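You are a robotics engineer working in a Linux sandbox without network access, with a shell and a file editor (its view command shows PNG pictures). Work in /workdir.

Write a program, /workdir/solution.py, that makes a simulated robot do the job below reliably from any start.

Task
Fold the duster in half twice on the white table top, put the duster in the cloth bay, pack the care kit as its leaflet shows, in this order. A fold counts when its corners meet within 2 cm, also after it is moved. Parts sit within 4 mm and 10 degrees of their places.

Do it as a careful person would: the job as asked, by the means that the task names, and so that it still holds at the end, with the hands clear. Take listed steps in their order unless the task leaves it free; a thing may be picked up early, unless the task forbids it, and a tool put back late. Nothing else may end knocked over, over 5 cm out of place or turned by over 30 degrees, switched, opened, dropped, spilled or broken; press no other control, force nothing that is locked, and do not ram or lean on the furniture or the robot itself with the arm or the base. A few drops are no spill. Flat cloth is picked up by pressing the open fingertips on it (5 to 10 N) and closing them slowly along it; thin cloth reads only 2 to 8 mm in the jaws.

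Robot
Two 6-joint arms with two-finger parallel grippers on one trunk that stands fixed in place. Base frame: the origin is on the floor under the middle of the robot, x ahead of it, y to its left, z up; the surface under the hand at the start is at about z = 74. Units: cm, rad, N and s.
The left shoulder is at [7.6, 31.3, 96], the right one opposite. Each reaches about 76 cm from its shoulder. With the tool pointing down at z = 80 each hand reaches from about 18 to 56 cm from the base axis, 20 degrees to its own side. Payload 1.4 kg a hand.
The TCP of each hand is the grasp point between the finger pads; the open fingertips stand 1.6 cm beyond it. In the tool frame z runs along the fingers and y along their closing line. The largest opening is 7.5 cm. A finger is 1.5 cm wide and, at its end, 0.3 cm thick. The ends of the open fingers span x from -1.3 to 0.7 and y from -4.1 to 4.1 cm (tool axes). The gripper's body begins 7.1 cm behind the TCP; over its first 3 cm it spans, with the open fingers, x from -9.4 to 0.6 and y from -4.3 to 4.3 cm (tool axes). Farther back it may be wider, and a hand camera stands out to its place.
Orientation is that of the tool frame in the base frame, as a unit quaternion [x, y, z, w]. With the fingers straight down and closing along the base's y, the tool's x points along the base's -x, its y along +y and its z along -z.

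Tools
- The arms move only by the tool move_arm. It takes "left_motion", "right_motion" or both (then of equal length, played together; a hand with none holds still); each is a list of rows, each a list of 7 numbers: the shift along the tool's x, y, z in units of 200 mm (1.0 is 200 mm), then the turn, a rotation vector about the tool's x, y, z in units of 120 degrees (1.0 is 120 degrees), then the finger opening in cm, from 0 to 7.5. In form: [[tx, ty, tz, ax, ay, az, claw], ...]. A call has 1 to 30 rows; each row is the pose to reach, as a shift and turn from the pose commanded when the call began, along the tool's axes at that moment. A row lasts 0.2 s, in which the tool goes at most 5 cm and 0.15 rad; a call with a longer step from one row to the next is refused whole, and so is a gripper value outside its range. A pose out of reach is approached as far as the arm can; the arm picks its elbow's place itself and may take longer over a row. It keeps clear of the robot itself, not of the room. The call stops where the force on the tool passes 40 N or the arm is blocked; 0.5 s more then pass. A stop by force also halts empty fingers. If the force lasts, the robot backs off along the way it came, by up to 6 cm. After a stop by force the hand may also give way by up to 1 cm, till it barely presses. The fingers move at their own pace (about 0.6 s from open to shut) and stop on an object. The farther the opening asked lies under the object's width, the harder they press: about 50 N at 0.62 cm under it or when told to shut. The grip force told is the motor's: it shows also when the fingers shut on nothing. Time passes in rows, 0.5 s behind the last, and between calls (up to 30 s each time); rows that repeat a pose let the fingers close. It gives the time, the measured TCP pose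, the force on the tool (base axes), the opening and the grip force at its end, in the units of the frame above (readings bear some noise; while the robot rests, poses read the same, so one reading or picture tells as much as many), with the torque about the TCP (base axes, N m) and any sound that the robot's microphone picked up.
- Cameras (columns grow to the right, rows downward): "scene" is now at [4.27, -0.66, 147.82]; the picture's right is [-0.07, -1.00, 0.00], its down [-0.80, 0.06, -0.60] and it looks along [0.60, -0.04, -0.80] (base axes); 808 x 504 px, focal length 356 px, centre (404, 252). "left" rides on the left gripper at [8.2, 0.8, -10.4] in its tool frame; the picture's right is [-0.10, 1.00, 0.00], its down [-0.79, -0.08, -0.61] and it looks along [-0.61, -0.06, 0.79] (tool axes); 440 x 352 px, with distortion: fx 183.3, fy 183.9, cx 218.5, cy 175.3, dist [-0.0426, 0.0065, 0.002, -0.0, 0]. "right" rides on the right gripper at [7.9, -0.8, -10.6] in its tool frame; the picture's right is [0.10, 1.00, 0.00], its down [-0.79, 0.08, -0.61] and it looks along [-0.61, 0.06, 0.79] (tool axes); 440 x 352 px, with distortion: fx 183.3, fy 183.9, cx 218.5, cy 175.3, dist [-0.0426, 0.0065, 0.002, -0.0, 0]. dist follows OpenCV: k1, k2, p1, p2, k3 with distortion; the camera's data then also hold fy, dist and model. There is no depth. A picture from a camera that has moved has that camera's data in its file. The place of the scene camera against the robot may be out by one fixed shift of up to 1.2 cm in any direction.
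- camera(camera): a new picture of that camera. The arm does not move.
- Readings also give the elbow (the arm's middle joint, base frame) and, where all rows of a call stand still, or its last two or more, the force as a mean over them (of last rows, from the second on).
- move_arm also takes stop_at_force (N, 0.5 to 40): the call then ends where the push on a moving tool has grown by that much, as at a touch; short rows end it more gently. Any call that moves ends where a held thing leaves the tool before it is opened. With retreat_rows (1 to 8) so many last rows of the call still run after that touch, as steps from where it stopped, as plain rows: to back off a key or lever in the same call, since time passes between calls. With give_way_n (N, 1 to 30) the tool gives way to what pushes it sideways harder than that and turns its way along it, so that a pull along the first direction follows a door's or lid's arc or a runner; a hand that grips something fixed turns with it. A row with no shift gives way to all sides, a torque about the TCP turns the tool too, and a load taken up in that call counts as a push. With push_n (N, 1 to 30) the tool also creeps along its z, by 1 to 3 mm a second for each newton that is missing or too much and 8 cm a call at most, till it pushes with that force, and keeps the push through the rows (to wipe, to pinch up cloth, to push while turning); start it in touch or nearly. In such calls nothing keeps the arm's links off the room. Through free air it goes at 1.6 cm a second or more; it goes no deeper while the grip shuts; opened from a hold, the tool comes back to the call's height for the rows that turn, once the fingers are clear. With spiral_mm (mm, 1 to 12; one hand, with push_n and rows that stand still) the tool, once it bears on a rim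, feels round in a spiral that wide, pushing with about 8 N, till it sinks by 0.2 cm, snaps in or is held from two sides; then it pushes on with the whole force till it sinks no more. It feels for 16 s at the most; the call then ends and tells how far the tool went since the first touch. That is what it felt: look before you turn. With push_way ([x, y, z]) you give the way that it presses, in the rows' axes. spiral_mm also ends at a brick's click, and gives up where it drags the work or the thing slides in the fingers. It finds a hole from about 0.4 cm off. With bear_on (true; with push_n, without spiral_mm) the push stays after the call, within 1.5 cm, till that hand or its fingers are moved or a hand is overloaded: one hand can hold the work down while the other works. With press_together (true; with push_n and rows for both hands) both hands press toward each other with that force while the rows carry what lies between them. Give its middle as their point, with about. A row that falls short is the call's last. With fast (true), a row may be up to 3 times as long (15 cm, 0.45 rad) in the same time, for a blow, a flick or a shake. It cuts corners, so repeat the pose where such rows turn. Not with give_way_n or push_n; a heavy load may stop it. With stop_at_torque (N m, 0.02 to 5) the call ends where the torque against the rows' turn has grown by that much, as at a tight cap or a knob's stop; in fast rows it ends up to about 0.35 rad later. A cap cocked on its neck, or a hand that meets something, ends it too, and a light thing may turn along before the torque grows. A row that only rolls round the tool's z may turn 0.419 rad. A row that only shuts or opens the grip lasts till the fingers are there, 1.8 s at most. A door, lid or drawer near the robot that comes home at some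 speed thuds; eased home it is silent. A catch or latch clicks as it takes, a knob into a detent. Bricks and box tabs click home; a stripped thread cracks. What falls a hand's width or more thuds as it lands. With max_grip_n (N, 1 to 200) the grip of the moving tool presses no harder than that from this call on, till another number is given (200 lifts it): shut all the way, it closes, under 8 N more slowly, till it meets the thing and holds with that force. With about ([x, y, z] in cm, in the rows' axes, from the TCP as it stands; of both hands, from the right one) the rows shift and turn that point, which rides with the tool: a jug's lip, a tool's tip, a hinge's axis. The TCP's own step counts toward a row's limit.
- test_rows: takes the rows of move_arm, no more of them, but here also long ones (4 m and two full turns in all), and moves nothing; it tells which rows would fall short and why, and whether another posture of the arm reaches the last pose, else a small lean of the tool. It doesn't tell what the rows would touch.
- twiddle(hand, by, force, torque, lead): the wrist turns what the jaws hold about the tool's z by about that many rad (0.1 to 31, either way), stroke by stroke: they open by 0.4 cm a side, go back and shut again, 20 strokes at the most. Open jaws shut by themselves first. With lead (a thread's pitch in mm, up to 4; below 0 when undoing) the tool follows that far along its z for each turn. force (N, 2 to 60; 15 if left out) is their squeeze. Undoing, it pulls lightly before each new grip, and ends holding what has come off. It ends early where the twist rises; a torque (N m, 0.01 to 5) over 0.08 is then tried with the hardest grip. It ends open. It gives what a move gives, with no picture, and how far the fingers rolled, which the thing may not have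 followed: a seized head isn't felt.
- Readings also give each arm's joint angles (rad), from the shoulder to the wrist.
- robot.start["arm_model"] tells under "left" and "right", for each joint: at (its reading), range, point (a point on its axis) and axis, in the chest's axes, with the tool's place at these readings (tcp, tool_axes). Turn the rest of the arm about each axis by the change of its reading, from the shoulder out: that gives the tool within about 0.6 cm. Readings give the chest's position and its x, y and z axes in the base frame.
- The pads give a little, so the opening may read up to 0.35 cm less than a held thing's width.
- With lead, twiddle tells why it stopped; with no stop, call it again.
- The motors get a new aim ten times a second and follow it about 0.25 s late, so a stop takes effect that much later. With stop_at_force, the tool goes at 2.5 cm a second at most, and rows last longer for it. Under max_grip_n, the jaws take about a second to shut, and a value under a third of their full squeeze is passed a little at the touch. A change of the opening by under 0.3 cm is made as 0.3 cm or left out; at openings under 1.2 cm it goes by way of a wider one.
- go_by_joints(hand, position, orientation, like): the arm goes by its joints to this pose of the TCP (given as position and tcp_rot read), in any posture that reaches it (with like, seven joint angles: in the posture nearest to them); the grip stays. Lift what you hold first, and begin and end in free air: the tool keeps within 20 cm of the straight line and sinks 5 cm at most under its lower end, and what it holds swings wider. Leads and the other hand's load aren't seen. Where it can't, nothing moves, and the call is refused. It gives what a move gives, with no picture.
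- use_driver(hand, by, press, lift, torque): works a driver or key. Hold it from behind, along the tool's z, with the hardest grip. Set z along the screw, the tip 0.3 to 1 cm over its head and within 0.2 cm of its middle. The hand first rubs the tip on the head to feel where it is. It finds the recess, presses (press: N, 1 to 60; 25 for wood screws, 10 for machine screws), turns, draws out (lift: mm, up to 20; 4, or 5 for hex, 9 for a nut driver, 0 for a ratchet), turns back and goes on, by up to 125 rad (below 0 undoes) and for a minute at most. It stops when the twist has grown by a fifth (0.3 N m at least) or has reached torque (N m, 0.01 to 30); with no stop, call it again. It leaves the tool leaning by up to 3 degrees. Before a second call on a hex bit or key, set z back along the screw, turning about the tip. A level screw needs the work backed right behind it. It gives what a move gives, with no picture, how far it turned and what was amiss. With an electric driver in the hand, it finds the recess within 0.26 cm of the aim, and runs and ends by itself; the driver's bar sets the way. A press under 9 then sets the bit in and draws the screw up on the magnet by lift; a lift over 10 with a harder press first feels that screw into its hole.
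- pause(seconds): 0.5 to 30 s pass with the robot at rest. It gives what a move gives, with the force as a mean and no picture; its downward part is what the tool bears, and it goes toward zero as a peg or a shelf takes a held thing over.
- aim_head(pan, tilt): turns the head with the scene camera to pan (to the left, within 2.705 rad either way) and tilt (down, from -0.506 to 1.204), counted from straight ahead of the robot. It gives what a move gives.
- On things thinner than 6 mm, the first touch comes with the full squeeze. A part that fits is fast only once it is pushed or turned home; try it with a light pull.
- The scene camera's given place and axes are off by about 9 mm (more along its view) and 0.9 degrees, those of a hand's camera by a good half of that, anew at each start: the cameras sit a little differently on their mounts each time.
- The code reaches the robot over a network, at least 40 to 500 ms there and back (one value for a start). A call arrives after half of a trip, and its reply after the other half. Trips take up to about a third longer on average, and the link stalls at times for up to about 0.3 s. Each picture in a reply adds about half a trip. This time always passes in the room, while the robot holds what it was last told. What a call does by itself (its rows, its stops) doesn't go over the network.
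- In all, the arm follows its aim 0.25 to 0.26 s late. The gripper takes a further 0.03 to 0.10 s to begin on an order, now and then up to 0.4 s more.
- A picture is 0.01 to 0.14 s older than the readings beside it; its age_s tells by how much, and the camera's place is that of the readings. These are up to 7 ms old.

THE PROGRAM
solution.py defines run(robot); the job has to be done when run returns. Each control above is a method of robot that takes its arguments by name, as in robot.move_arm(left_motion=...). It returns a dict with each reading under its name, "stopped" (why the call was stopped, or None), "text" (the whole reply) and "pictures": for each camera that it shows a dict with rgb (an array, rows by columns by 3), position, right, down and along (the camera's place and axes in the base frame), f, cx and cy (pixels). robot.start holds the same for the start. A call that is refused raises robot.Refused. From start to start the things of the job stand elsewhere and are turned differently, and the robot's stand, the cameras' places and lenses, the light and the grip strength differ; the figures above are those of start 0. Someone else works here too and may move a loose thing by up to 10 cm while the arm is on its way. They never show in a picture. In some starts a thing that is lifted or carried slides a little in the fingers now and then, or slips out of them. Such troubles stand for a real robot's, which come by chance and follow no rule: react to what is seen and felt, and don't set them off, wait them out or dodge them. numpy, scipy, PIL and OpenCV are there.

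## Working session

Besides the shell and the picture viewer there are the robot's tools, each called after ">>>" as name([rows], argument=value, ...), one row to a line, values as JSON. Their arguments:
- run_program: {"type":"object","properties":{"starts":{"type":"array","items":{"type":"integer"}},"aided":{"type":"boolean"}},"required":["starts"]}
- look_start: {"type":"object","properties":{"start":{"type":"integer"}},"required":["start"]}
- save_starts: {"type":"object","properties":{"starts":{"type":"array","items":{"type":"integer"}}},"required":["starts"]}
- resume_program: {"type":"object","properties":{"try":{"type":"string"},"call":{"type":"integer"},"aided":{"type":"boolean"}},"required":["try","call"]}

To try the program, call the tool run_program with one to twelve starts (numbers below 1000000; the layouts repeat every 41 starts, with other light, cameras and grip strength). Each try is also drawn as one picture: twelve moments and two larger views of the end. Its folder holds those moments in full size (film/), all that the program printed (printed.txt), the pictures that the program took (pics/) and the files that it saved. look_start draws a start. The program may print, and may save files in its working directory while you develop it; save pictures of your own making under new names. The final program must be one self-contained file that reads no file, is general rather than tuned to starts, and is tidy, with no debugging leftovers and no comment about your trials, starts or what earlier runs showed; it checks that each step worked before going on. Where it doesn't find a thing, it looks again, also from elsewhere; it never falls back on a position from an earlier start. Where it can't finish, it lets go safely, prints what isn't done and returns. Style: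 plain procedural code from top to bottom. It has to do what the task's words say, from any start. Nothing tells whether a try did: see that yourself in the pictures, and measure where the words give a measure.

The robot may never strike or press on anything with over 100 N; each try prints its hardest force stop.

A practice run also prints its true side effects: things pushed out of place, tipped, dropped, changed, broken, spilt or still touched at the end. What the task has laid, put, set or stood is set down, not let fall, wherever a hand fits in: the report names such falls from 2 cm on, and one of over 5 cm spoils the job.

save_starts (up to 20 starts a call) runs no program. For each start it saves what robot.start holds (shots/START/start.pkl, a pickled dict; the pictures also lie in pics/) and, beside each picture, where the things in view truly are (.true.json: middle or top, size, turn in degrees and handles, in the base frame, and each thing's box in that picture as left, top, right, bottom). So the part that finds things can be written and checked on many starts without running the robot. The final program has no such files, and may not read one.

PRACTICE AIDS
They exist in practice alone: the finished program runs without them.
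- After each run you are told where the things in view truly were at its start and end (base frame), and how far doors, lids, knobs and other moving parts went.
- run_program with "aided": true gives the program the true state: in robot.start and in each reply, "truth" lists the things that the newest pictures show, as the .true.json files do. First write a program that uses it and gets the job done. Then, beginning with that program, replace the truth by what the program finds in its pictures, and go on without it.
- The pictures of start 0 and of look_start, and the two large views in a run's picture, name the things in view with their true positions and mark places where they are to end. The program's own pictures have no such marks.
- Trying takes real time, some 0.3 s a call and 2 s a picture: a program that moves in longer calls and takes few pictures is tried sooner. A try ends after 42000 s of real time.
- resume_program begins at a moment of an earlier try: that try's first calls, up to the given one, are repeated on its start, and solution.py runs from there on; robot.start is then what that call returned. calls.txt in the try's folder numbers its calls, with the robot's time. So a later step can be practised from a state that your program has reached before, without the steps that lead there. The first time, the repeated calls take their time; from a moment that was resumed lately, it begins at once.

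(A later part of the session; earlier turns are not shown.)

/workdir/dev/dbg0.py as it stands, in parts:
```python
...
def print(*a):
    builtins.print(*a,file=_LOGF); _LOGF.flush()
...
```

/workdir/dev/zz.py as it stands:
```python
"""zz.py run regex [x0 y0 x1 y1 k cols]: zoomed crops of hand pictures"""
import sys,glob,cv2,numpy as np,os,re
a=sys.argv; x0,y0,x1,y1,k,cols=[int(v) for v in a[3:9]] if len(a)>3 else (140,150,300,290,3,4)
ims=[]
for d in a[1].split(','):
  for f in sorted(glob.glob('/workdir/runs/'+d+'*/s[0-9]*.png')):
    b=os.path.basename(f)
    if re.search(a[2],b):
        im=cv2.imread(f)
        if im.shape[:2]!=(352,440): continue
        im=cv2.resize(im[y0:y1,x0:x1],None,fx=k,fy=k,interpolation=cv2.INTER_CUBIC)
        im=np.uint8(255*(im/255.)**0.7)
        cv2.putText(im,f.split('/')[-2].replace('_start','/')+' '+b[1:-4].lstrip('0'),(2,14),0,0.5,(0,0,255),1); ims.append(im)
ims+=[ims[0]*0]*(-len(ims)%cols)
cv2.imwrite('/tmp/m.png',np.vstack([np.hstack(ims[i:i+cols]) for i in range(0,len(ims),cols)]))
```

View /tmp/m.png

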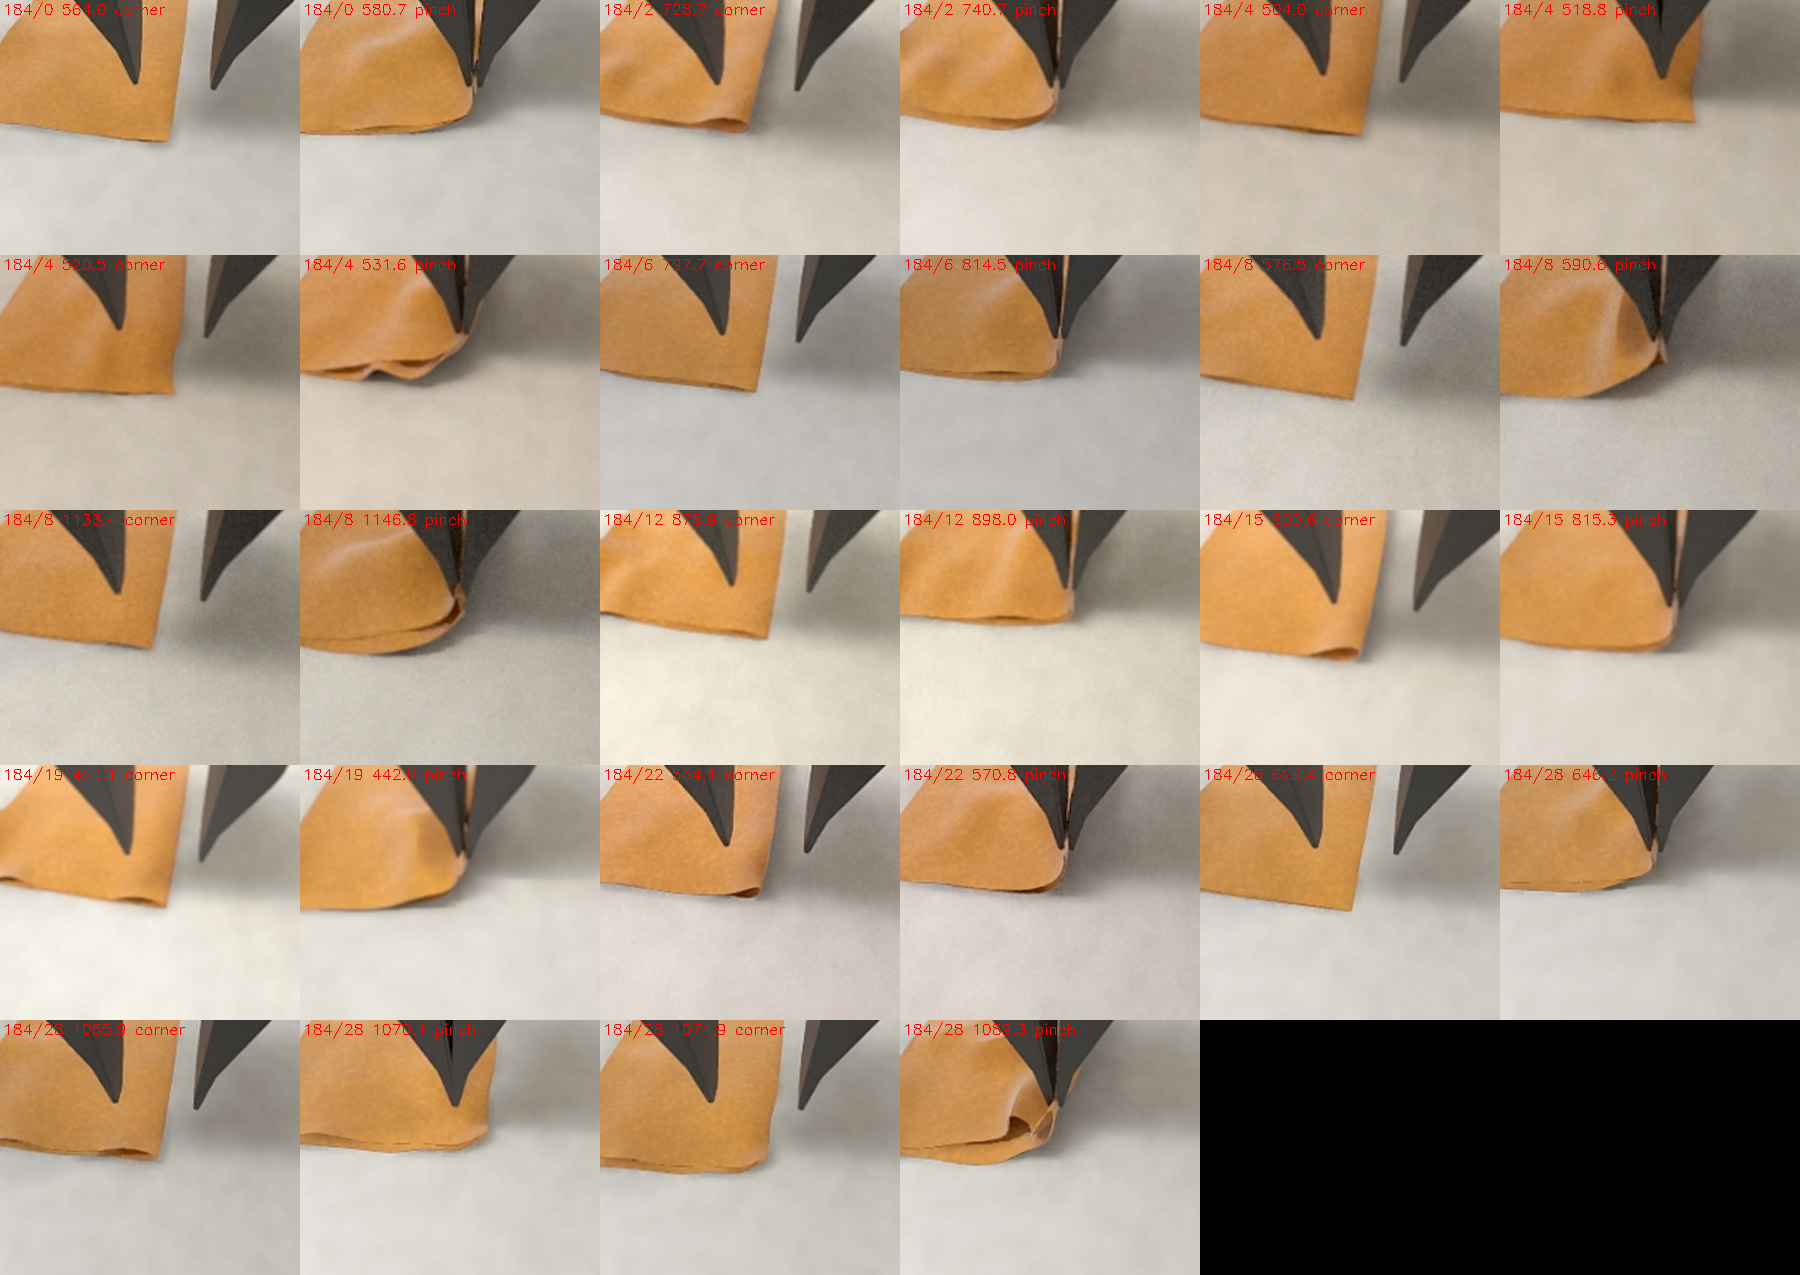

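```bash
cd /workdir/runs; for d in 17[2-8]_* 039* 040* 041* 048* 069* 070*; do echo == $d; grep -E 'pinch|GOT|TOW|INBAY|BEFORE|bear|END|top .*loop' $d/log.txt | sed -e 's/  */ /g' | awk '/bear/{printf "%s/%s ", $4,$5; next} {print}' | cut -c1-170 | tail -8; done; ls ../sim; sed -n 1,60p ../sim/cl.py; python3 -c "import mujoco; print(mujoco.__version__)"
```

```text
== 172_start1
0.64/4.9 -1.00/4.5 -0.51/6.2 -0.72/4.5 -0.21/4.4 0.88/9.7 0.90/10.3 0.81/9.2 0.78/10.5 0.88/9.7 -0.28/9.6  653.8 pinch right [ 48.49 -20.35] open 5.7 down [0.04 0.15 0.14
 653.8 GOT (0.1 0.1 0.1) (0.7 -0.9 0.1) (-0.2 -0.6 0.9) max 1.2
 656.4 TOW (0.0 0.0 0.1) (0.5 -1.0 0.1) (-1.3 -0.3 0.9) max 2.1
 659.5 TOW (0.1 0.1 0.1) (0.7 -0.9 0.1) (-1.6 -0.6 1.0) max 2.5
 662.0 TOW (0.1 0.1 0.1) (0.5 -1.0 0.1) (-1.7 -0.4 0.8) max 2.4
 664.7 TOW (0.1 0.2 0.0) (0.4 -0.8 0.0) (-1.2 -0.2 1.6) max 2.3
 667.2 TOW (0.0 -0.1 0.6) (0.0 -1.2 1.1) (-0.9 -0.5 -0.4) max 1.9
 669.4 TOW (0.1 -0.1 0.0) (0.2 -1.2 0.1) (-2.1 -0.3 0.9) max 2.6
== 173_start1
0.98/6.5 0.76/6.6 0.82/7.8 0.19/7.7  659.2 pinch right [ 48.2 -20.02] open 4.4 down [-0.02 0.07 0.2 ] got [0.05 1.01 0.22] gap 0.25 (3, [-5.4, 11.5, -0.4])
 659.2 GOT (0.2 0.1 0.1) (0.5 -0.9 0.1) (-0.7 -0.9 1.1) max 1.7
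 661.6 TOW (0.2 0.1 0.1) (0.5 -0.9 0.1) (-0.8 -0.9 1.0) max 1.7
 664.5 TOW (0.1 0.1 0.0) (0.4 -1.8 0.1) (-1.1 -1.8 0.9) max 2.4
 666.7 TOW (0.1 0.1 0.1) (0.3 -2.1 0.1) (-1.2 -1.9 0.8) max 2.5
 669.4 TOW (0.6 0.1 0.3) (1.2 -2.2 0.1) (0.7 -2.2 1.8) max 2.9
 671.7 TOW (-0.3 -0.1 1.0) (0.0 -2.8 1.7) (-0.9 -2.8 1.1) max 3.3
 673.8 TOW (0.1 0.0 0.5) (0.9 -2.8 0.1) (-0.7 -2.6 0.8) max 2.9
== 174_start1
0.93/1.9 -1.00/5.8 -0.58/5.2 -0.76/4.2 -0.53/6.7 -0.67/6.6 0.92/9.1 0.78/7.6 0.74/8.8 0.70/9.3 0.59/6.4 0.80/8.2  653.0 pinch right [ 48.51 -21.01] open 4.4 down [0.01 0.
 653.0 GOT (0.1 0.1 0.1) (0.8 -0.8 0.1) (0.2 -0.6 1.0) max 1.2
 655.4 TOW (0.2 0.1 0.1) (1.0 -0.7 0.1) (0.5 -0.6 1.0) max 1.3
 658.4 TOW (0.2 0.2 0.1) (1.1 -0.5 0.1) (0.6 -0.6 1.0) max 1.3
 660.6 TOW (0.3 0.1 0.1) (1.1 -0.7 0.1) (0.7 -0.7 1.0) max 1.4
 663.4 TOW (0.1 0.3 0.0) (0.3 -0.5 -0.6) (0.9 -0.6 -0.1) max 1.2
 665.7 TOW (0.4 0.1 0.1) (0.8 -0.7 1.2) (0.6 -1.0 2.1) max 2.4
 668.0 TOW (0.4 0.2 0.1) (1.0 -0.7 0.1) (1.1 -0.9 0.9) max 1.7
== 175_start1
0.94/6.9 0.64/9.4 0.82/9.8 0.74/9.4 0.63/8.7 0.70/10.0  653.5 pinch right [ 48.44 -21.32] open 4.0 down [-0.01 0.19 0.15] got [-0.07 1.94 0.19] gap 0.5 (3, [-4.7, 12.7, -
 653.5 GOT (-0.0 0.1 0.1) (0.5 -0.9 0.1) (-0.1 -0.7 1.0) max 1.2
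 662.6 TOW (0.3 0.0 0.1) (0.8 -1.0 0.1) (0.5 -1.1 0.9) max 1.5
== 176_start1
0.88/7.6 0.68/8.6 0.82/9.7 0.63/7.3 0.72/8.1 0.79/10.0  654.4 pinch right [ 48.44 -21.02] open 4.8 down [0.06 0.07 0.17] got [-0.05 2.4 0.2 ] gap 0.25 (0, [-6.4, 11.5, -1
 654.4 GOT (0.3 0.1 0.1) (1.0 -0.8 0.1) (0.4 -0.6 1.0) max 1.3
 663.6 TOW (0.3 0.2 0.1) (1.1 -0.8 0.1) (1.1 -1.0 0.9) max 1.7
== 177_start1
0.93/8.0 0.69/9.5 0.60/7.8 0.59/10.2 0.86/8.7 0.73/10.8  653.6 pinch right [ 48.44 -21.27] open 4.3 down [0.02 0.13 0.15] got [-0.12 2.14 0.2 ] gap 0.3 (3, [-5.2, 12.6, -
 653.6 GOT (-0.0 0.1 0.1) (0.7 -0.9 0.1) (0.1 -0.7 1.0) max 1.2
 662.9 TOW (0.2 0.1 0.1) (0.5 -0.8 0.1) (0.5 -1.0 0.9) max 1.4
== 178_start1
0.96/9.2 0.69/9.1 0.71/9.2 0.69/10.4 0.86/9.3 -0.14/9.9  654.9 pinch right [ 48.44 -19.82] open 7.0 down [ 0. -0.04 0.13] got [-0.05 3.13 0.23] gap 0.28 (3, [-4.6, 9.6, 0
 654.9 GOT (0.3 0.0 0.1) (1.0 -1.0 0.1) (-0.8 -0.5 1.2) max 2.2
 664.7 TOW (-0.3 -0.3 0.1) (-1.0 -1.8 0.2) (-2.7 -1.4 0.9) max 3.2
== 039_start21
== 040_start21
== 041_start21
== 048_start21
== 069_start11
0.80/9.5 0.79/11.5 -0.85/10.4 0.38/11.8  620.3 pinch right [ 30.67 -11.39] down [0.06 0.02 0.19] got [2.36 1.68 0.24] gap 0.27 (3, array([12.5, 8.8]))
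== 070_start11
0.84/7.5 0.75/12.1 0.79/10.2 -0.83/10.1 0.68/8.4 -0.03/10.2  622.5 pinch right [ 36.37 -12.42] down [-0.02 -0.03 0.2 ] got [0.6 2.47 0.27] gap 0.21 (3, array([8.7, 8.6]))
MUJOCO_LOG.TXT
back.py
cl.py
f2s.py
g1.py
g2.py
g3.py
heaps.pkl
pol.py
pol2.py
speed.py
x1.py
x2.py
x3.py
x4.py
"""Own small cloth model (pinned vertices instead of fingers), cm outside."""
import mujoco, numpy as np, cv2, math, time
from scipy.spatial.transform import Rotation as Ro
mujoco.set_mju_user_warning(lambda s: None)
N=17; L=28.5; H=L/(N-1)
IJ=np.array([(i,j) for i in range(N) for j in range(N)]); MAT=IJ*H-L/2
def tris(i0=0,i1=N-1,j0=0,j1=N-1):
    T=[]
    for i in range(i0,i1):
        for j in range(j0,j1):
            a,b,c,e=i*N+j,(i+1)*N+j,(i+1)*N+j+1,i*N+j+1
            T+=[(a,b,c),(a,c,e)] if not ALT or (i+j)%2==0 else [(a,b,e),(b,c,e)]
    return np.array(T)
ALT=False
CORN=[0,(N-1)*N,N*N-1,N-1]
def build(young=3e4,dt=0.004,mu=0.6,mut=0.4,damp=1.5,imp=0.95,r=0.001):
    m0=0.02/N/N
    bodies=''.join(f'<body name="v{k}" pos="{x/100} {y/100} 0"><joint type="slide" axis="1 0 0"/><joint type="slide" axis="0 1 0"/><joint type="slide" axis="0 0 1"/><inertial pos="0 0 0" mass="{m0}" diaginertia="1e-9 1e-9 1e-9"/></body>' for k,(x,y) in enumerate(MAT))
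    def flex(name,T,inner):
        ids,loc=np.unique(T,return_inverse=True)
        return f'<flex name="{name}" dim="2" radius="{r}" body="{" ".join("v%d"%i for i in ids)}" vertex="{"0 0 0 "*len(ids)}" element="{" ".join(map(str,loc.ravel()))}">{inner}</flex>'
    fl=flex('c',tris(),f'<contact contype="0" conaffinity="0" selfcollide="none" internal="false"/><elasticity young="{young}" poisson="0" thickness="0.001" elastic2d="bend"/>')
    for k,(a,b) in enumerate([(0,0),(0,8),(8,0),(8,8)]):
        fl+=flex(f'p{k}',tris(a,a+8,b,b+8),f'<contact selfcollide="auto" internal="false" condim="3" friction="{mu}" solref="0.01 1" solimp="0.9 0.95 0.001"/>')
    eq=''.join(f'<connect body1="v{k}" anchor="0 0 0" active="false" solref="0.008 1" solimp="0.99 0.99 0.001"/>' for k in range(N*N))
    x=f'''<mujoco><option timestep="{dt}" integrator="Euler" solver="CG" iterations="30" tolerance="1e-7" jacobian="sparse"/><size memory="300M"/>
<worldbody><geom type="plane" size="2 2 .1" friction="{mut}" priority="1" solref="0.01 1"/>{bodies}</worldbody><deformable>{fl}</deformable>
<equality>{eq}<flex flex="c" solref="{2*dt} 1" solimp="{imp} {imp} 0.001"/></equality></mujoco>'''
    m=mujoco.MjModel.from_xml_string(x); m.dof_damping[:]=damp*m0
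    return m
def tool(yaw=0,pitch=0,roll=0): return Ro.from_euler('ZYX',[yaw,-pitch,roll]).as_matrix()   # x heading, y closing, z up
class Sim:
    def __init__(s,**kw): s.m=build(**kw); s.d=mujoco.MjData(s.m); s.h={}; s.set(np.c_[MAT,np.full(N*N,.1)])
    def set(s,X):
        mujoco.mj_resetData(s.m,s.d); s.d.qpos[:]=((X-np.c_[MAT,np.zeros(N*N)])/100).ravel(); s.h={}
    @property
    def X(s): return s.d.qpos.reshape(-1,3)*100+np.c_[MAT,np.zeros(N*N)]
    def apply(s):
        s.d.eq_active[:N*N]=0
        for g in s.h.values():
            s.d.eq_active[g['ids']]=1; s.m.eq_data[g['ids'],3:6]=(g['p']+g['loc']@tool(*g['a']).T)/100
    def wait(s,t):
        s.apply(); mujoco.mj_step(s.m,s.d,max(1,int(round(t/s.m.opt.timestep))))
        if not np.abs(s.d.qvel).max()<30: raise RuntimeError('blown')
    def grip(s,hand,spot,yaw,w=5.4,all_layers=False):
        X=s.X; p=np.array([*spot,0.]); Q=(X-p)@tool(yaw)
        near=(np.abs(Q[:,0])<1.05)&(np.abs(Q[:,1])<w/2+.5)
        if not near.any(): return False
        if not all_layers:
            k=np.nonzero(near)[0]; seed=k[np.argmax(Q[k,2]-0.25*np.abs(Q[k,1]))]
            near&=np.linalg.norm(MAT-MAT[seed],axis=1)<w/2+1.6
        ids=np.nonzero(near)[0]; q=Q[ids]; mid=(q[:,1].max()+q[:,1].min())/2; mid=q[np.argmin(np.abs(q[:,1]-mid)),1]
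        u=q[:,1]-mid; half=np.abs(u).max()
        g=s.h[hand]=dict(ids=ids,p=p,a=np.array([yaw,0.,0.]),loc=q)
        for th in np.linspace(0,1.45,40):
            f=th/1.45; g['loc']=np.c_[q[:,0],mid*(1-f)+u*np.cos(th),q[:,2]*(1-f)+.15*f+(half-np.abs(u))*np.sin(th)]; s.wait(.016)
        return True
    def move(s,ways,v=15.,hook=None):
        """ways: hand -> list of (x,y,z,yaw[,pitch[,roll]])"""
        for goals in zip(*ways.values()):
3.10.0
```

```bash
cd /workdir/runs; for s in 0 2 4 6 8 12 15 19 22 28; do grep -hE 'CHK[123]|MEASURE' 184_start$s/log.txt | paste - - | sed -e 's/  */ /g' -e "s/^/$s /" | grep -v 'MEASURE 1'; done; cat ../dev/t18.py; ls */v*chk[23]*.pkl */v*mv0_[23]*.pkl | wc -l; cd ../dev; python3 zz.py 184 'chk[23]' 130 180 310 330 2 5
```

```text
0  643.1 CHK2LEFT (0.1 0.2 0.1) (0.5 -1.6 0.2) (-0.4 -1.0 0.3) max 1.9	 643.1 MEASURE 2 left 1.7 1.9
2  790.5 CHK2LEFT (0.1 1.5 0.4) (-0.9 1.4 1.2) (-12.4 -2.4 1.8) max 13.2	 790.5 MEASURE 2 left 2.4 2.0
4  590.0 CHK2LEFT (0.2 0.1 0.0) (0.2 -1.0 0.2) (-0.2 -0.7 0.7) max 1.2	 590.0 MEASURE 2 left 1.8 2.2
4  637.6 CHK2LEFT (0.1 0.1 0.0) (0.2 -1.0 0.2) (-0.4 -0.7 0.8) max 1.3	 637.6 MEASURE 2 left 2.0 2.5
6  871.4 CHK2LEFT (0.5 0.6 0.1) (-0.0 0.5 0.2) (-0.8 0.9 0.2) max 1.3	 871.4 MEASURE 2 left 2.2 2.2
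8  641.7 CHK2LEFT (-1.5 1.1 0.5) (1.8 -2.5 0.3) (-0.5 -0.2 0.7) max 4.9	 641.7 MEASURE 2 left 3.1 3.6
8 1198.7 CHK2LEFT (0.1 0.0 0.0) (-0.5 -1.2 0.6) (-1.0 -0.1 0.9) max 1.5	1198.7 MEASURE 2 left 2.2 2.2
12  965.8 CHK2LEFT (-0.1 0.5 0.0) (-1.5 1.7 0.4) (-0.6 1.9 0.6) max 2.3	 965.8 MEASURE 2 left 2.9 4.1
15  868.1 CHK2LEFT (0.2 0.9 0.1) (0.1 0.8 0.2) (-0.5 0.2 1.3) max 1.6	 868.1 MEASURE 2 left 2.3 1.7
22  629.5 CHK2LEFT (-0.3 1.2 0.0) (0.2 1.3 0.0) (-1.2 1.3 0.4) max 1.8	 629.5 MEASURE 2 left 2.0 2.2
22  718.8 CHK3RIGHT (0.1 0.4 0.2) (-0.1 0.1 0.2) (-2.6 0.9 0.4) max 2.8	 718.8 MEASURE 3 right 2.5 2.3
28  706.9 CHK2LEFT (-0.1 -0.0 0.6) (0.1 -0.2 0.6) (-1.2 -0.3 1.5) max 1.9	 706.9 MEASURE 2 left 2.6 2.6
28 1150.3 CHK2LEFT (0.0 -0.1 0.4) (-1.3 -3.9 0.2) (-1.1 -0.2 1.0) max 4.1	1150.3 MEASURE 2 left 3.0 3.1
import sys,glob,pickle,cv2,math,numpy as np,importlib.util,os
os.chdir('/tmp')
spec=importlib.util.spec_from_file_location('sol2','/workdir/solution.py'); M=importlib.util.module_from_spec(spec); spec.loader.exec_module(M); S=M.S; M.print=lambda *a:None; M.keep=lambda *a,**k:None
exec(open('/workdir/dev/chk.py').read(),M.__dict__)
ims=[]
for f in sorted(sum((glob.glob('/workdir/runs/'+g) for g in sys.argv[1:]),[])):
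    d=pickle.load(open(f,'rb')); S.update(d['S']); view=M.studied(d['view']); corner=d['S']['far'][view['name']]
    z=M.CLOTH_Z+0.2+M.level_at(corner['tip']+5*corner['inward'])
    seen=M.corner_in(view,dict(corner,legs=6.0),3.0,z); c=seen or corner
    if not d['truth'] or not seen: continue
    C=np.array(d['truth'][0])+M.at(d['gauge'],0); C=C[np.argsort(np.linalg.norm(C[:,:2]-c['tip'],axis=1))][:2 if 'chk1' in f else 4]
    S['dbg']=[]; r=M.top_corner(view,c,z)-c['tip']
    k=1.6; im=cv2.resize(view['rgb'][:,:,::-1],None,fx=k,fy=k,interpolation=cv2.INTER_CUBIC)
    for q in C: cv2.circle(im,tuple(int(v) for v in (M.project(view,q)+.5)*k),2,(255,0,0),-1)
    u=((M.project(view,M.at(c['tip']+2.5*c['inward'],z))+.5)*k).astype(int)
    im=cv2.getRectSubPix(im,(250,210),(float(u[0]),float(u[1])))[::-1,::-1].copy()
    true=np.linalg.norm(C[:,None]-C,axis=2).max(); t2=np.linalg.norm(C[:,None,:2]-C[:,:2],axis=2).max()
    cv2.putText(im,f.split('runs/')[1][:-4].replace('start','')+' %.1f %.1f'%(true,t2),(2,14),0,0.45,(255,0,0),1)
    cv2.putText(im,'%.1f %.1f = %.1f'%(*r,M.norm(r)),(2,200),0,0.6,(0,0,255) if (M.norm(r)<1.8)!=(true<2.05) else (0,120,0),2)
    e=np.vstack([cv2.resize(S['dbg'][0],(130,130),interpolation=cv2.INTER_AREA),np.zeros((80,130,3),np.uint8)]); cv2.putText(e,'%.4f'%S['med'],(2,160),0,0.5,(255,255,255),1)
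    ims.append(np.hstack([im,e]))
n=5
while len(ims)%n: ims.append(ims[0]*0)
cv2.imwrite('/tmp/m.png',np.vstack([np.hstack(ims[i:i+n]) for i in range(0,len(ims),n)]))
30
```

View /tmp/m.png

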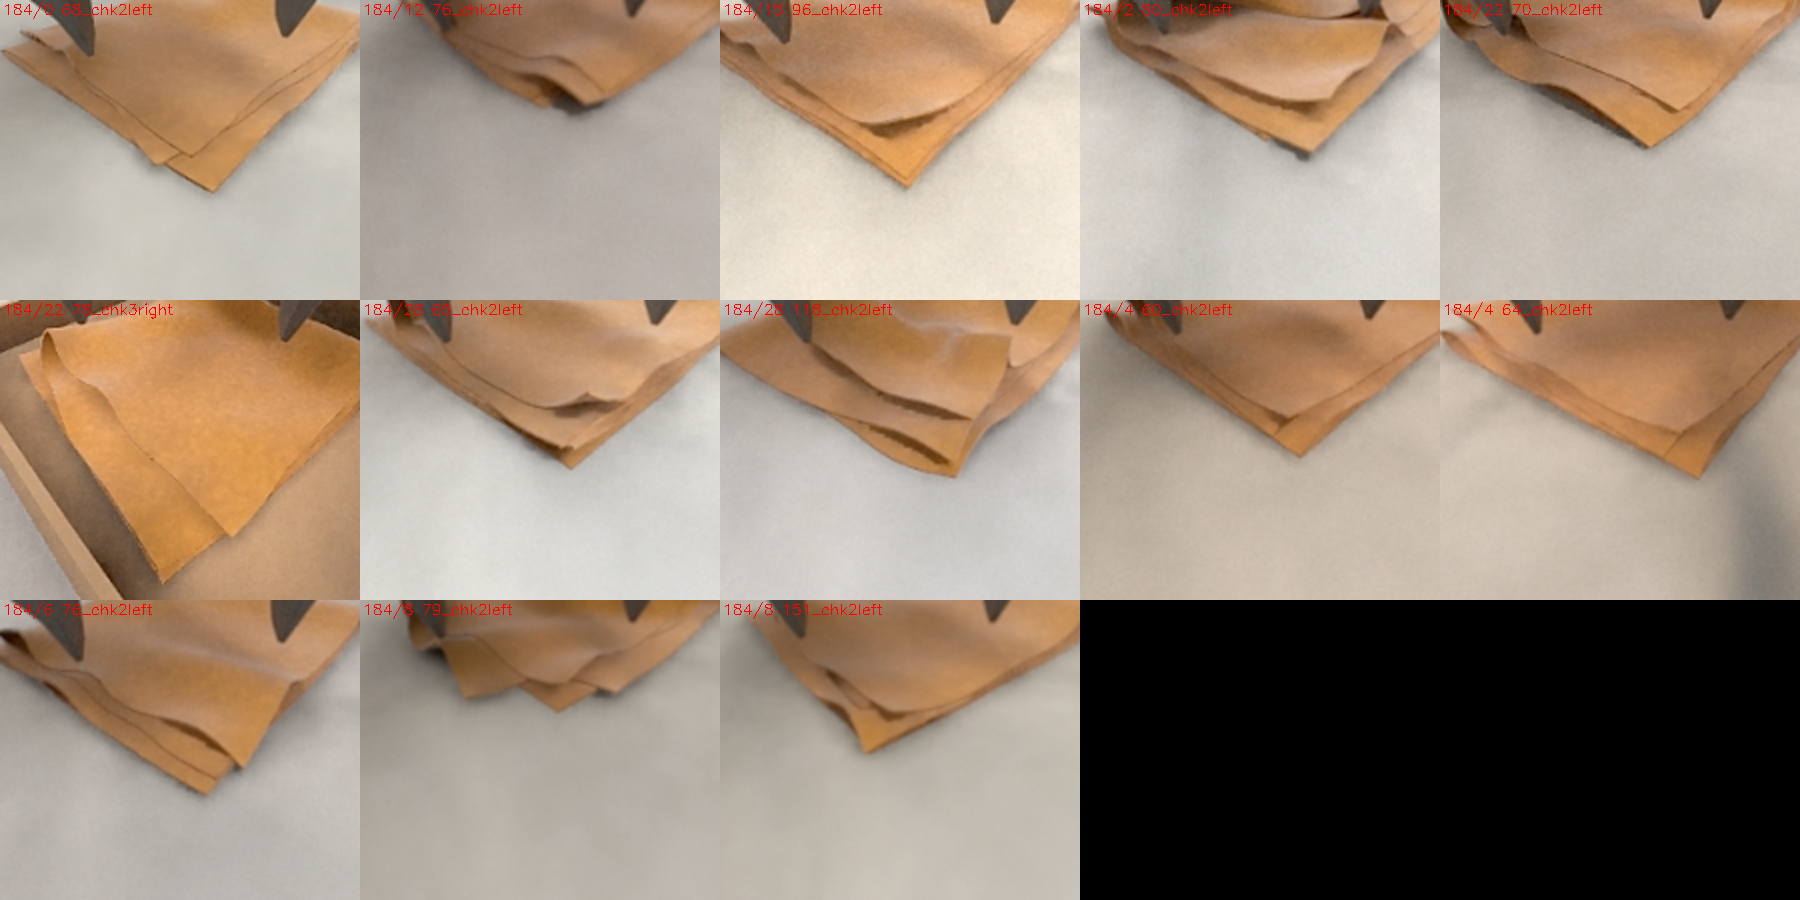

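```bash
cd /workdir/dev; cat d_parts.py | sed -n 1,340p
```

```text
# ---------------------------------------------------------------- what stands where

SEEN = 0.3


def find_table(view):
    """The middle of the table top: its outline is tried round about the caddy and the duster."""
    spots = grid(S["caddy"][0][:2] + [0, 18], S["caddy"][0][:2] + [26, 46], 0.5)
    return best_pose(TABLE, [view], spots, TABLE_Z, [np.eye(3)])[1][0][:2]


def block(low, high):
    """An obstacle (pose, half sizes, is round) that is square to the base frame."""
    low, high = np.array(low, float), np.array(high, float)
    return ((low + high) / 2, np.eye(3)), (high - low) / 2, False


def obstacles(without=()):
    """Everything that a hand has to keep off, by name."""
    x, y = S["table"]
    things = {name: (pose, PARTS[name]["size"] / 2, PARTS[name]["round"]) for name, pose in S["parts"].items()}
    things["caddy"] = (raised(S["caddy"], 1.55), np.append(CADDY_HALF, 1.55), False)
    things["bay"] = (chain(S["caddy"], (np.array([BAY_X, 0, 2.0]), np.eye(3))), np.array([11.0, 11.0, 2.0]), False)
    things["plate"] = block((-20, -PLATE[1], 78), PLATE - [0.5, 0, 0.5])
    things["leaflet"] = block((x + 8, y - 54, 70), (x + 34, y + 1, 101))
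    things["next table"] = block((0, y + 61, 70), (x + 40, y + 120, 78))
    if S["duster"] is not None:
        things["duster"] = S["duster"]
    return {name: thing for name, thing in things.items() if name not in without}


def distances(points, thing):
    (p, R), half, is_round = thing
    q = (points - p) @ R
    over = np.abs(q) - half
    if is_round:
        over = np.stack([np.hypot(q[..., 0], q[..., 1]) - half[0], over[..., 2]], -1)
    return np.linalg.norm(np.maximum(over, 0), axis=-1) + np.minimum(over.max(-1), 0)


def clearance(points, things):
    return min(float(distances(points, thing).min()) for thing in things.values())


def hand_points(opening):
    """Points on the fingers, the gripper's body and its camera, in tool axes."""
    body = [[-4.4 + 5 * math.cos(a), 5 * math.sin(a), z] for a in np.arange(10) * math.pi / 5
            for z in (-7.1, -10.0, -14.0, -18.0)]
    rail = [[x, y, -7.1] for x in (0.6, -2.0, -4.5, -7.0) for y in np.linspace(-7, 7, 7)]
    camera = [[8.6 + x, y, -11.4 + z] for x in (-1.7, 1.7) for y in (-2.2, 0, 2.2) for z in (-1.7, 1.7)]
    return np.vstack([finger_points(opening, 1), finger_points(opening, -1), body, rail, camera, [[4.0, 0, -11.0]]])


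def placed(points, pose):
    return pose[0] + points @ pose[1].T


def table_spots(step, border):
    x, y = S["table"]
    return grid((max(x - 34 + border, 17), y - 59 + border), (x + 34 - border, y + 59 - border), step)


def is_upright(pose):
    return pose[1][2, 2] > 0.95


def search_part(name, views, near=None, stands=False):
    """Looks for the part in these pictures wherever nothing else is known to be. Gives its support and pose."""
    spots = table_spots(0.5, 1.5)
    if near is not None:
        spots = spots[np.linalg.norm(spots - near[:2], axis=1) < 6]
    places = np.column_stack([spots, np.full(len(spots), TABLE_Z + 1)])
    things = obstacles((name, "duster", "plate", "caddy", "bay"))
    free = np.min([distances(places, thing) - 2 * (key == "leaflet") for key, thing in things.items()], 0) > 0.3
    x, y, _ = ((places - S["caddy"][0]) @ S["caddy"][1]).T
    on_caddy = (np.abs(x) < CADDY_HALF[0]) & (np.abs(y) < CADDY_HALF[1])
    levels = [(TABLE_Z, ~on_caddy)]
    if not stands:
        levels += [(TABLE_Z + FOAM_Z, on_caddy & (x < BAY_X - BAY_HALF)), (TABLE_Z + 0.9, on_caddy & (x > BAY_X - BAY_HALF))]
    found = [(0.0, None)]
    for level, there in levels:
        for fallen in (False,) if stands else (False, True):
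            if (free & there).any():
                score, pose = find_part(name, views, spots[free & there], level, fallen)
                found.append((score - 0.04 * fallen - 0.1 * (level > TABLE_Z), pose))
    print("search", name, len(views), *["%.2f %s" % (a, b[0].round(1)) for a, b in found if b and a > 0.2], S["truth"].get(TN[name], {}).get("centre"))  # DEV
    return max(found, key=lambda pair: pair[0])


def overviews(spot, hand=None):
    """Two pictures of the spot by a hand's camera, from well above everything and from either side."""
    hand, views = hand or ("left" if spot[1] > -5 else "right"), []
    park(other_hand(hand))
    for side in (-0.4, 0.4):
        reach = np.clip(norm(spot[:2] - BASE[hand][:2]) - 4, 24, 42)
        p = at(BASE[hand][:2] + reach * heading(bearing(hand, spot) - side / 2), 93.0)
        p[0] = max(p[0], 27.0)
        here = S["aim"][hand]
        travel({hand: [with_room(hand, raised(here, max(0.0, 93 - here[0][2]))),
                       (p, tool(bearing(hand, spot) + side, 0.1 if reach > 30 else -0.1))]})
        views.append(look(hand))
    return views


def locate(name):
    """Finds a part that is not where it was thought to be: from the head, then from close by with a hand's camera."""
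    last = S["parts"].pop(name, None)
    park("left", "right")
    views = [look("scene")]
    middle = at(S["table"] + [-10, 25], TABLE_Z)
    spots = [None, S.pop("lost at", middle if last is None else last[0]), middle, middle - [0, 35, 0],
             middle + [-14, 12, 0], S["caddy"][0], middle + [22, 10, 0]]
    for spot in spots:
        if spot is not None:
            views += overviews(spot)
        score, pose = search_part(name, views)
        if score > 0.25:
            close = overviews(pose[0])
            score, pose = search_part(name, views[:1] + close, pose[0])
            if score > 0.42:
                S["parts"][name] = pose
                return
            views += close
    raise Failed(f"the part '{name}' is not to be found")


def check_parts():
    """Looks whether the loose parts still stand where they were, and finds those again that have been moved."""
    view = look("scene")
    for name, (p, R) in list(S["parts"].items()):
        places = np.column_stack([grid(p[:2] - 1.2, p[:2] + 1.2, 0.3), np.full(81, p[2])])
        score = float(support(PARTS[name], [view], places, R).max())
        before, at_the_time = S["shown"].get(name, (0.0, p))
        S["shown"][name] = (score, p)
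        if name not in S["packed"] and score < 0.4 * before and norm(p - at_the_time) < 0.5:
            print("moved?", name, score, before)  # DEV
            del S["shown"][name]
            locate(name)


# ---------------------------------------------------------------- planning a part's move

# The light wax sticks are carried with the fingers told to close by only this much more.
GENTLY = 0.25
GRIP_HEIGHT = {"pot": 5.2, "tin": 4.65, "bottle": 6.2, "cork": 6.0, **{stick: 5.7 for stick in STICKS}}


def grasp_of(name, pitch, crosswise):
    """The tool's pose in the part's frame, and how wide the part is between the fingers.
    At full stretch only the fingertips take it."""
    size, R = PARTS[name]["size"], tool(math.pi / 2 * crosswise, pitch)
    short = 0.22 * size[crosswise] * (pitch > 1.0)
    pad = at(-short * heading(math.pi / 2 * crosswise), GRIP_HEIGHT[name] - 1.0 - size[2] / 2)
    return (pad - R @ [-0.3, 0, 1.0], R), size[1 - crosswise]


def variants(name, pose):
    """The poses in which the part looks the same."""
    count = 24 if PARTS[name]["round"] else 2 if name == "cork" else 4
    ends = [pose] if PARTS[name]["round"] or is_upright(pose) else [pose, (pose[0], pose[1] @ rot([math.pi, 0, 0]))]
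    return [turned(end, 2 * math.pi * k / count) for end in ends for k in range(count)]


def tool_on(pose, grasp):
    """The tool's pose for this grasp of a part at pose, with the fingertips kept off the table."""
    held_at = chain(pose, grasp)
    return raised(held_at, max(0.0, TABLE_Z + 0.35 - placed(finger_points(2, 1), held_at)[:, 2].min()))


def behind_plate(held_at, point):
    """Whether the robot's plate hides the point from the camera of a hand at this pose."""
    eye = placed(np.array([8.0, 0, -10.5]), held_at)
    x, y, _ = eye + (point - eye) * (eye[2] - PLATE[2]) / (eye[2] - point[2])
    return eye[2] > PLATE[2] and x < PLATE[0] + 1.2 and abs(y) < PLATE[1]


def easiest(hand, options, grasp, opening, things, limit=math.inf):
    """Of (cost, part's pose) options the cheapest at which the hand can hold the part, clear of everything."""
    ranked = []
    for cost, pose in options:
        held_at = tool_on(pose, grasp)
        q = motor_joints(hand, *held_at)
        spare = min((q - LOW).min(), (HIGH - q).min())
        if spare > 0.04 and abs(held_at[1][2, 1]) < 0.15:
            ranked.append((cost + 0.25 * abs(q[5]) + 0.3 * abs(q[4]) + 2 * max(0.0, 0.3 - spare), pose, held_at))
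    best, points = None, hand_points(opening)
    for cost, pose, held_at in sorted(ranked, key=lambda entry: entry[0]):
        if cost >= limit:
            break
        cloud = placed(points, held_at)
        room = min(clearance(cloud, things), cloud[:, 2].min() - TABLE_Z + 0.5)
        cost += 0.8 * max(0.0, 1.5 - room)
        cost += 0.4 * behind_plate(held_at, pose[0] - 2 * UP)
        if room > 0.3 and cost < limit and has_room(hand, held_at):
            best, limit = (cost, pose), cost
    return best


def plan_move(hand, name, goals, pitches, without=()):
    """The best way for a hand to take the part and set it at one of the (cost, pose) goals, or None."""
    things, best = obstacles((name, "duster", *without)), None
    starts = [(0.0, pose) for pose in variants(name, S["parts"][name])]
    if PARTS[name]["round"] and is_upright(starts[0][1]):
        starts.append((0.0, (starts[0][1][0], rot([0, 0, bearing(hand, starts[0][1][0])]))))
    for pitch in sorted(np.radians(pitches), key=abs):
        for crosswise in (0, 1) if name == "cork" else (0,):
            grasp, width = grasp_of(name, pitch, crosswise)
            limit = (best["cost"] if best else math.inf) - abs(pitch)
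            start = easiest(hand, starts, grasp, min(width + 2.0, OPEN), things, limit)
            goal = start and easiest(hand, goals, grasp, width + 0.8, things, limit - start[0])
            if goal:
                best = {"hand": hand, "name": name, "cost": abs(pitch) + start[0] + goal[0], "grasp": grasp,
                        "width": width, "start": start[1], "goal": goal[1], "pitch": pitch}
    return best


def standing_places(name, hand, wanted, allowed):
    """(cost, pose) for standing the part on free table at one of the allowed spots, cheaper near wanted."""
    spots = table_spots(1.5, 5.5)
    spots = spots[allowed(spots) & (spots[:, 0] > 27) & (np.linalg.norm(spots - BASE[hand][:2], axis=1) < 56)]
    places = np.column_stack([spots, np.full(len(spots), TABLE_Z + 2)])
    room = np.min([distances(places, thing) for thing in obstacles((name,)).values()], 0) - PARTS[name]["size"][0] / 2
    costs = np.where(room > 2.0, 0.06 * np.linalg.norm(spots - wanted, axis=1) + 0.3 * np.maximum(0, 6 - room), np.inf)
    order = [i for i in np.argsort(costs) if np.isfinite(costs[i])]
    z = TABLE_Z + PARTS[name]["size"][2] / 2
    return [(costs[i], (at(spots[i], z), rot([0, 0, bearing(hand, spots[i]) + turn])))
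            for i in order[:16] + order[16::len(order) // 25 + 1] for turn in (0, 0.75, -0.75, math.pi / 2, -math.pi / 2)]


# ---------------------------------------------------------------- moving a part

def way_over(hand, goal, load=None):
    """The hand's way to goal: empty over the top of everything, with a load (its points) as low as is safe."""
    points, things = hand_points(S["grip"][hand]), obstacles()
    points = points if load is None else np.vstack([points, load])
    ends = (S["aim"][hand], goal)
    for level in np.arange(TABLE_Z + (13 if load is None else 2.5), TABLE_Z + 15, 1.5):
        way = [raised(pose, max(0.0, level - placed(points, pose)[:, 2].min())) for pose in ends]
        way[1:1] = [(at([30, pose[0][1]], pose[0][2]), pose[1]) for pose in way
                    if pose[0][0] < 29 and abs(pose[0][1]) < 48 and norm(goal[0][:2] - ends[0][0][:2]) > 6]
        frames = frames_along({hand: way}, 2.0)[len(frames_along({hand: way[:1]}, 2.0)):]
        if all(clearance(placed(points, frame[hand][:2]), things) > 1.4 for frame in frames):
            break
    return [raised(ends[0], 1.0), with_room(hand, way[0]), *way[1:-1], with_room(hand, way[-1]), goal]


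def go_over(hand, goal, load=None):
    return travel({hand: way_over(hand, goal, load)})


def settle(hand, goal, step=2.0):
    """Moves to goal and takes up once what the soft joints leave between the command and the pose."""
    whole = straight(hand, *goal, step=step)
    behind = goal[0] - S["pose"][hand][0]
    if whole and 0.12 < norm(behind) < 1.0:
        whole = straight(hand, goal[0] + behind, goal[1])
    return whole


def closer_look(name, view, pose, radius):
    """The part's pose in a hand's picture if it still rests the same way near pose, or is hidden there; else None."""
    shape = PARTS[name]
    if behind_plate(view["tool"], pose[0]):
        return pose
    turns = [0.0] if shape["round"] and is_upright(pose) else np.arange(-0.3, 0.31, 0.15)
    score, found = best_pose(shape, [view], grid(pose[0][:2] - radius, pose[0][:2] + radius, 0.2), pose[0][2],
                             [rot([0, 0, turn]) @ pose[1] for turn in turns], shaded=True)
    keep(view, name + "_look", shapes=[(shape, found)] if found else [])  # DEV
    print("look", name, "%.2f" % score, found and found[0] - pose[0], S["truth"].get(TN[name], {}).get("centre"))  # DEV
    return found if score > SEEN else None


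def take(plan):
    """Grips the part as planned. Gives its pose in the tool's frame, or None if it was not there or not gripped."""
    hand, name, grasp, pose = plan["hand"], plan["name"], plan["grasp"], plan["start"]
    S["grip"][hand] = min(plan["width"] + 2.0, OPEN)
    top = placed(PARTS[name]["edges"][0], pose)[:, 2].max()
    above = top + 1.0 - placed(finger_points(2, 1), tool_on(pose, grasp))[:, 2].min()
    if not go_over(hand, raised(tool_on(pose, grasp), above)):
        return None
    for radius, height in ((1.6, above), (0.6, 0.0)):
        seen = closer_look(name, look(hand), pose, radius)
        if seen is None:
            straight(hand, *raised(S["aim"][hand], above - height))
            return None
        pose = S["parts"][name] = seen
        goal = tool_on(pose, grasp)
        if height and norm(goal[0][:2] - S["pose"][hand][0][:2]) > 0.3:
            straight(hand, *raised(goal, height))
        if (height or norm(goal[0] - S["pose"][hand][0]) > 0.15) and not settle(hand, goal):
            straight(hand, *raised(S["aim"][hand], above))
            return None
    set_grip([hand], [plan["width"] + 0.8, plan["width"] + 0.3, 0.0, 0.0])
    st(hand, "gripped")  # DEV
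    if not holds(plan):
        let_go_of(plan)
        return None
    if name in STICKS:
        S["grip"][hand] = gap(hand) - GENTLY
    view = look(hand)
    return in_hand(plan, view, centred(name, chain(inverse(view["tool"]), pose)))


def centred(name, held):
    """The part's pose in the tool's frame once the pads have centred and squared it."""
    p, R = held
    closing = R[1] * [1, 1, 0] if PARTS[name]["round"] else np.round(R[1])
    return p * [1, 0, 1], rot(np.cross(R @ unit(closing), [0, 1, 0])) @ R


def holds(plan):
    return abs(gap(plan["hand"]) - plan["width"]) < 0.7


def let_go_of(plan, by=1.6):
    """Opens the fingers and lifts them clear of the part."""
    hand = plan["hand"]
    set_grip([hand], [min(plan["width"] + extra, OPEN) for extra in (0.3, by, by)])
    travel({hand: [raised(S["aim"][hand], 4.0 if plan["name"] != "bottle" else 8.0)]}, step=2.0)


def in_hand(plan, view, held):
    """The part's pose in the tool's frame as this picture shows it; it can slide or swing between the pads."""
    shape, down = PARTS[plan["name"]], -view["tool"][1][2] * [1, 0, 1]
    views = [dict(unhidden(view, placed(held[0], view["tool"])), pose=S["fix"][plan["hand"]]["mount"])]
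    slides = np.array([down * slide + [x, 0, 0] for x, slide in grid((-0.15, 0.0), (0.15, 1.8), 0.15)])
    best = (float(support(shape, views, held[0][None], held[1], shaded=True)[0]) + 0.08, held)
    for swing in (0.0, -0.06, 0.06, -0.13, 0.13, -0.22, 0.22):
        p, R = chain((TIP / 2, rot([0, swing, 0])), (held[0] - TIP / 2, held[1]))
        scores = support(shape, views, p + slides, R, shaded=True) - 0.1 * np.linalg.norm(slides, axis=1)
        p, R = fit_pose(shape, views, (p + slides[scores.argmax()], R), [0.06, 0.02, 0.1, 0, 0.02, 0.005], (2, 1.5))
        score = support(shape, views, p[None], R, shaded=True)[0] - 0.12 * norm(p - held[0]) - 0.6 * abs(swing)
        best = max(best, (float(score), (p, R)), key=lambda pair: pair[0])
    print("in hand", "%.2f" % best[0], held[0], best[1][0] - held[0], np.degrees(rotvec(best[1][1] @ held[1].T)))  # DEV
    return best[1]


def carry(plan, held, goal):
```

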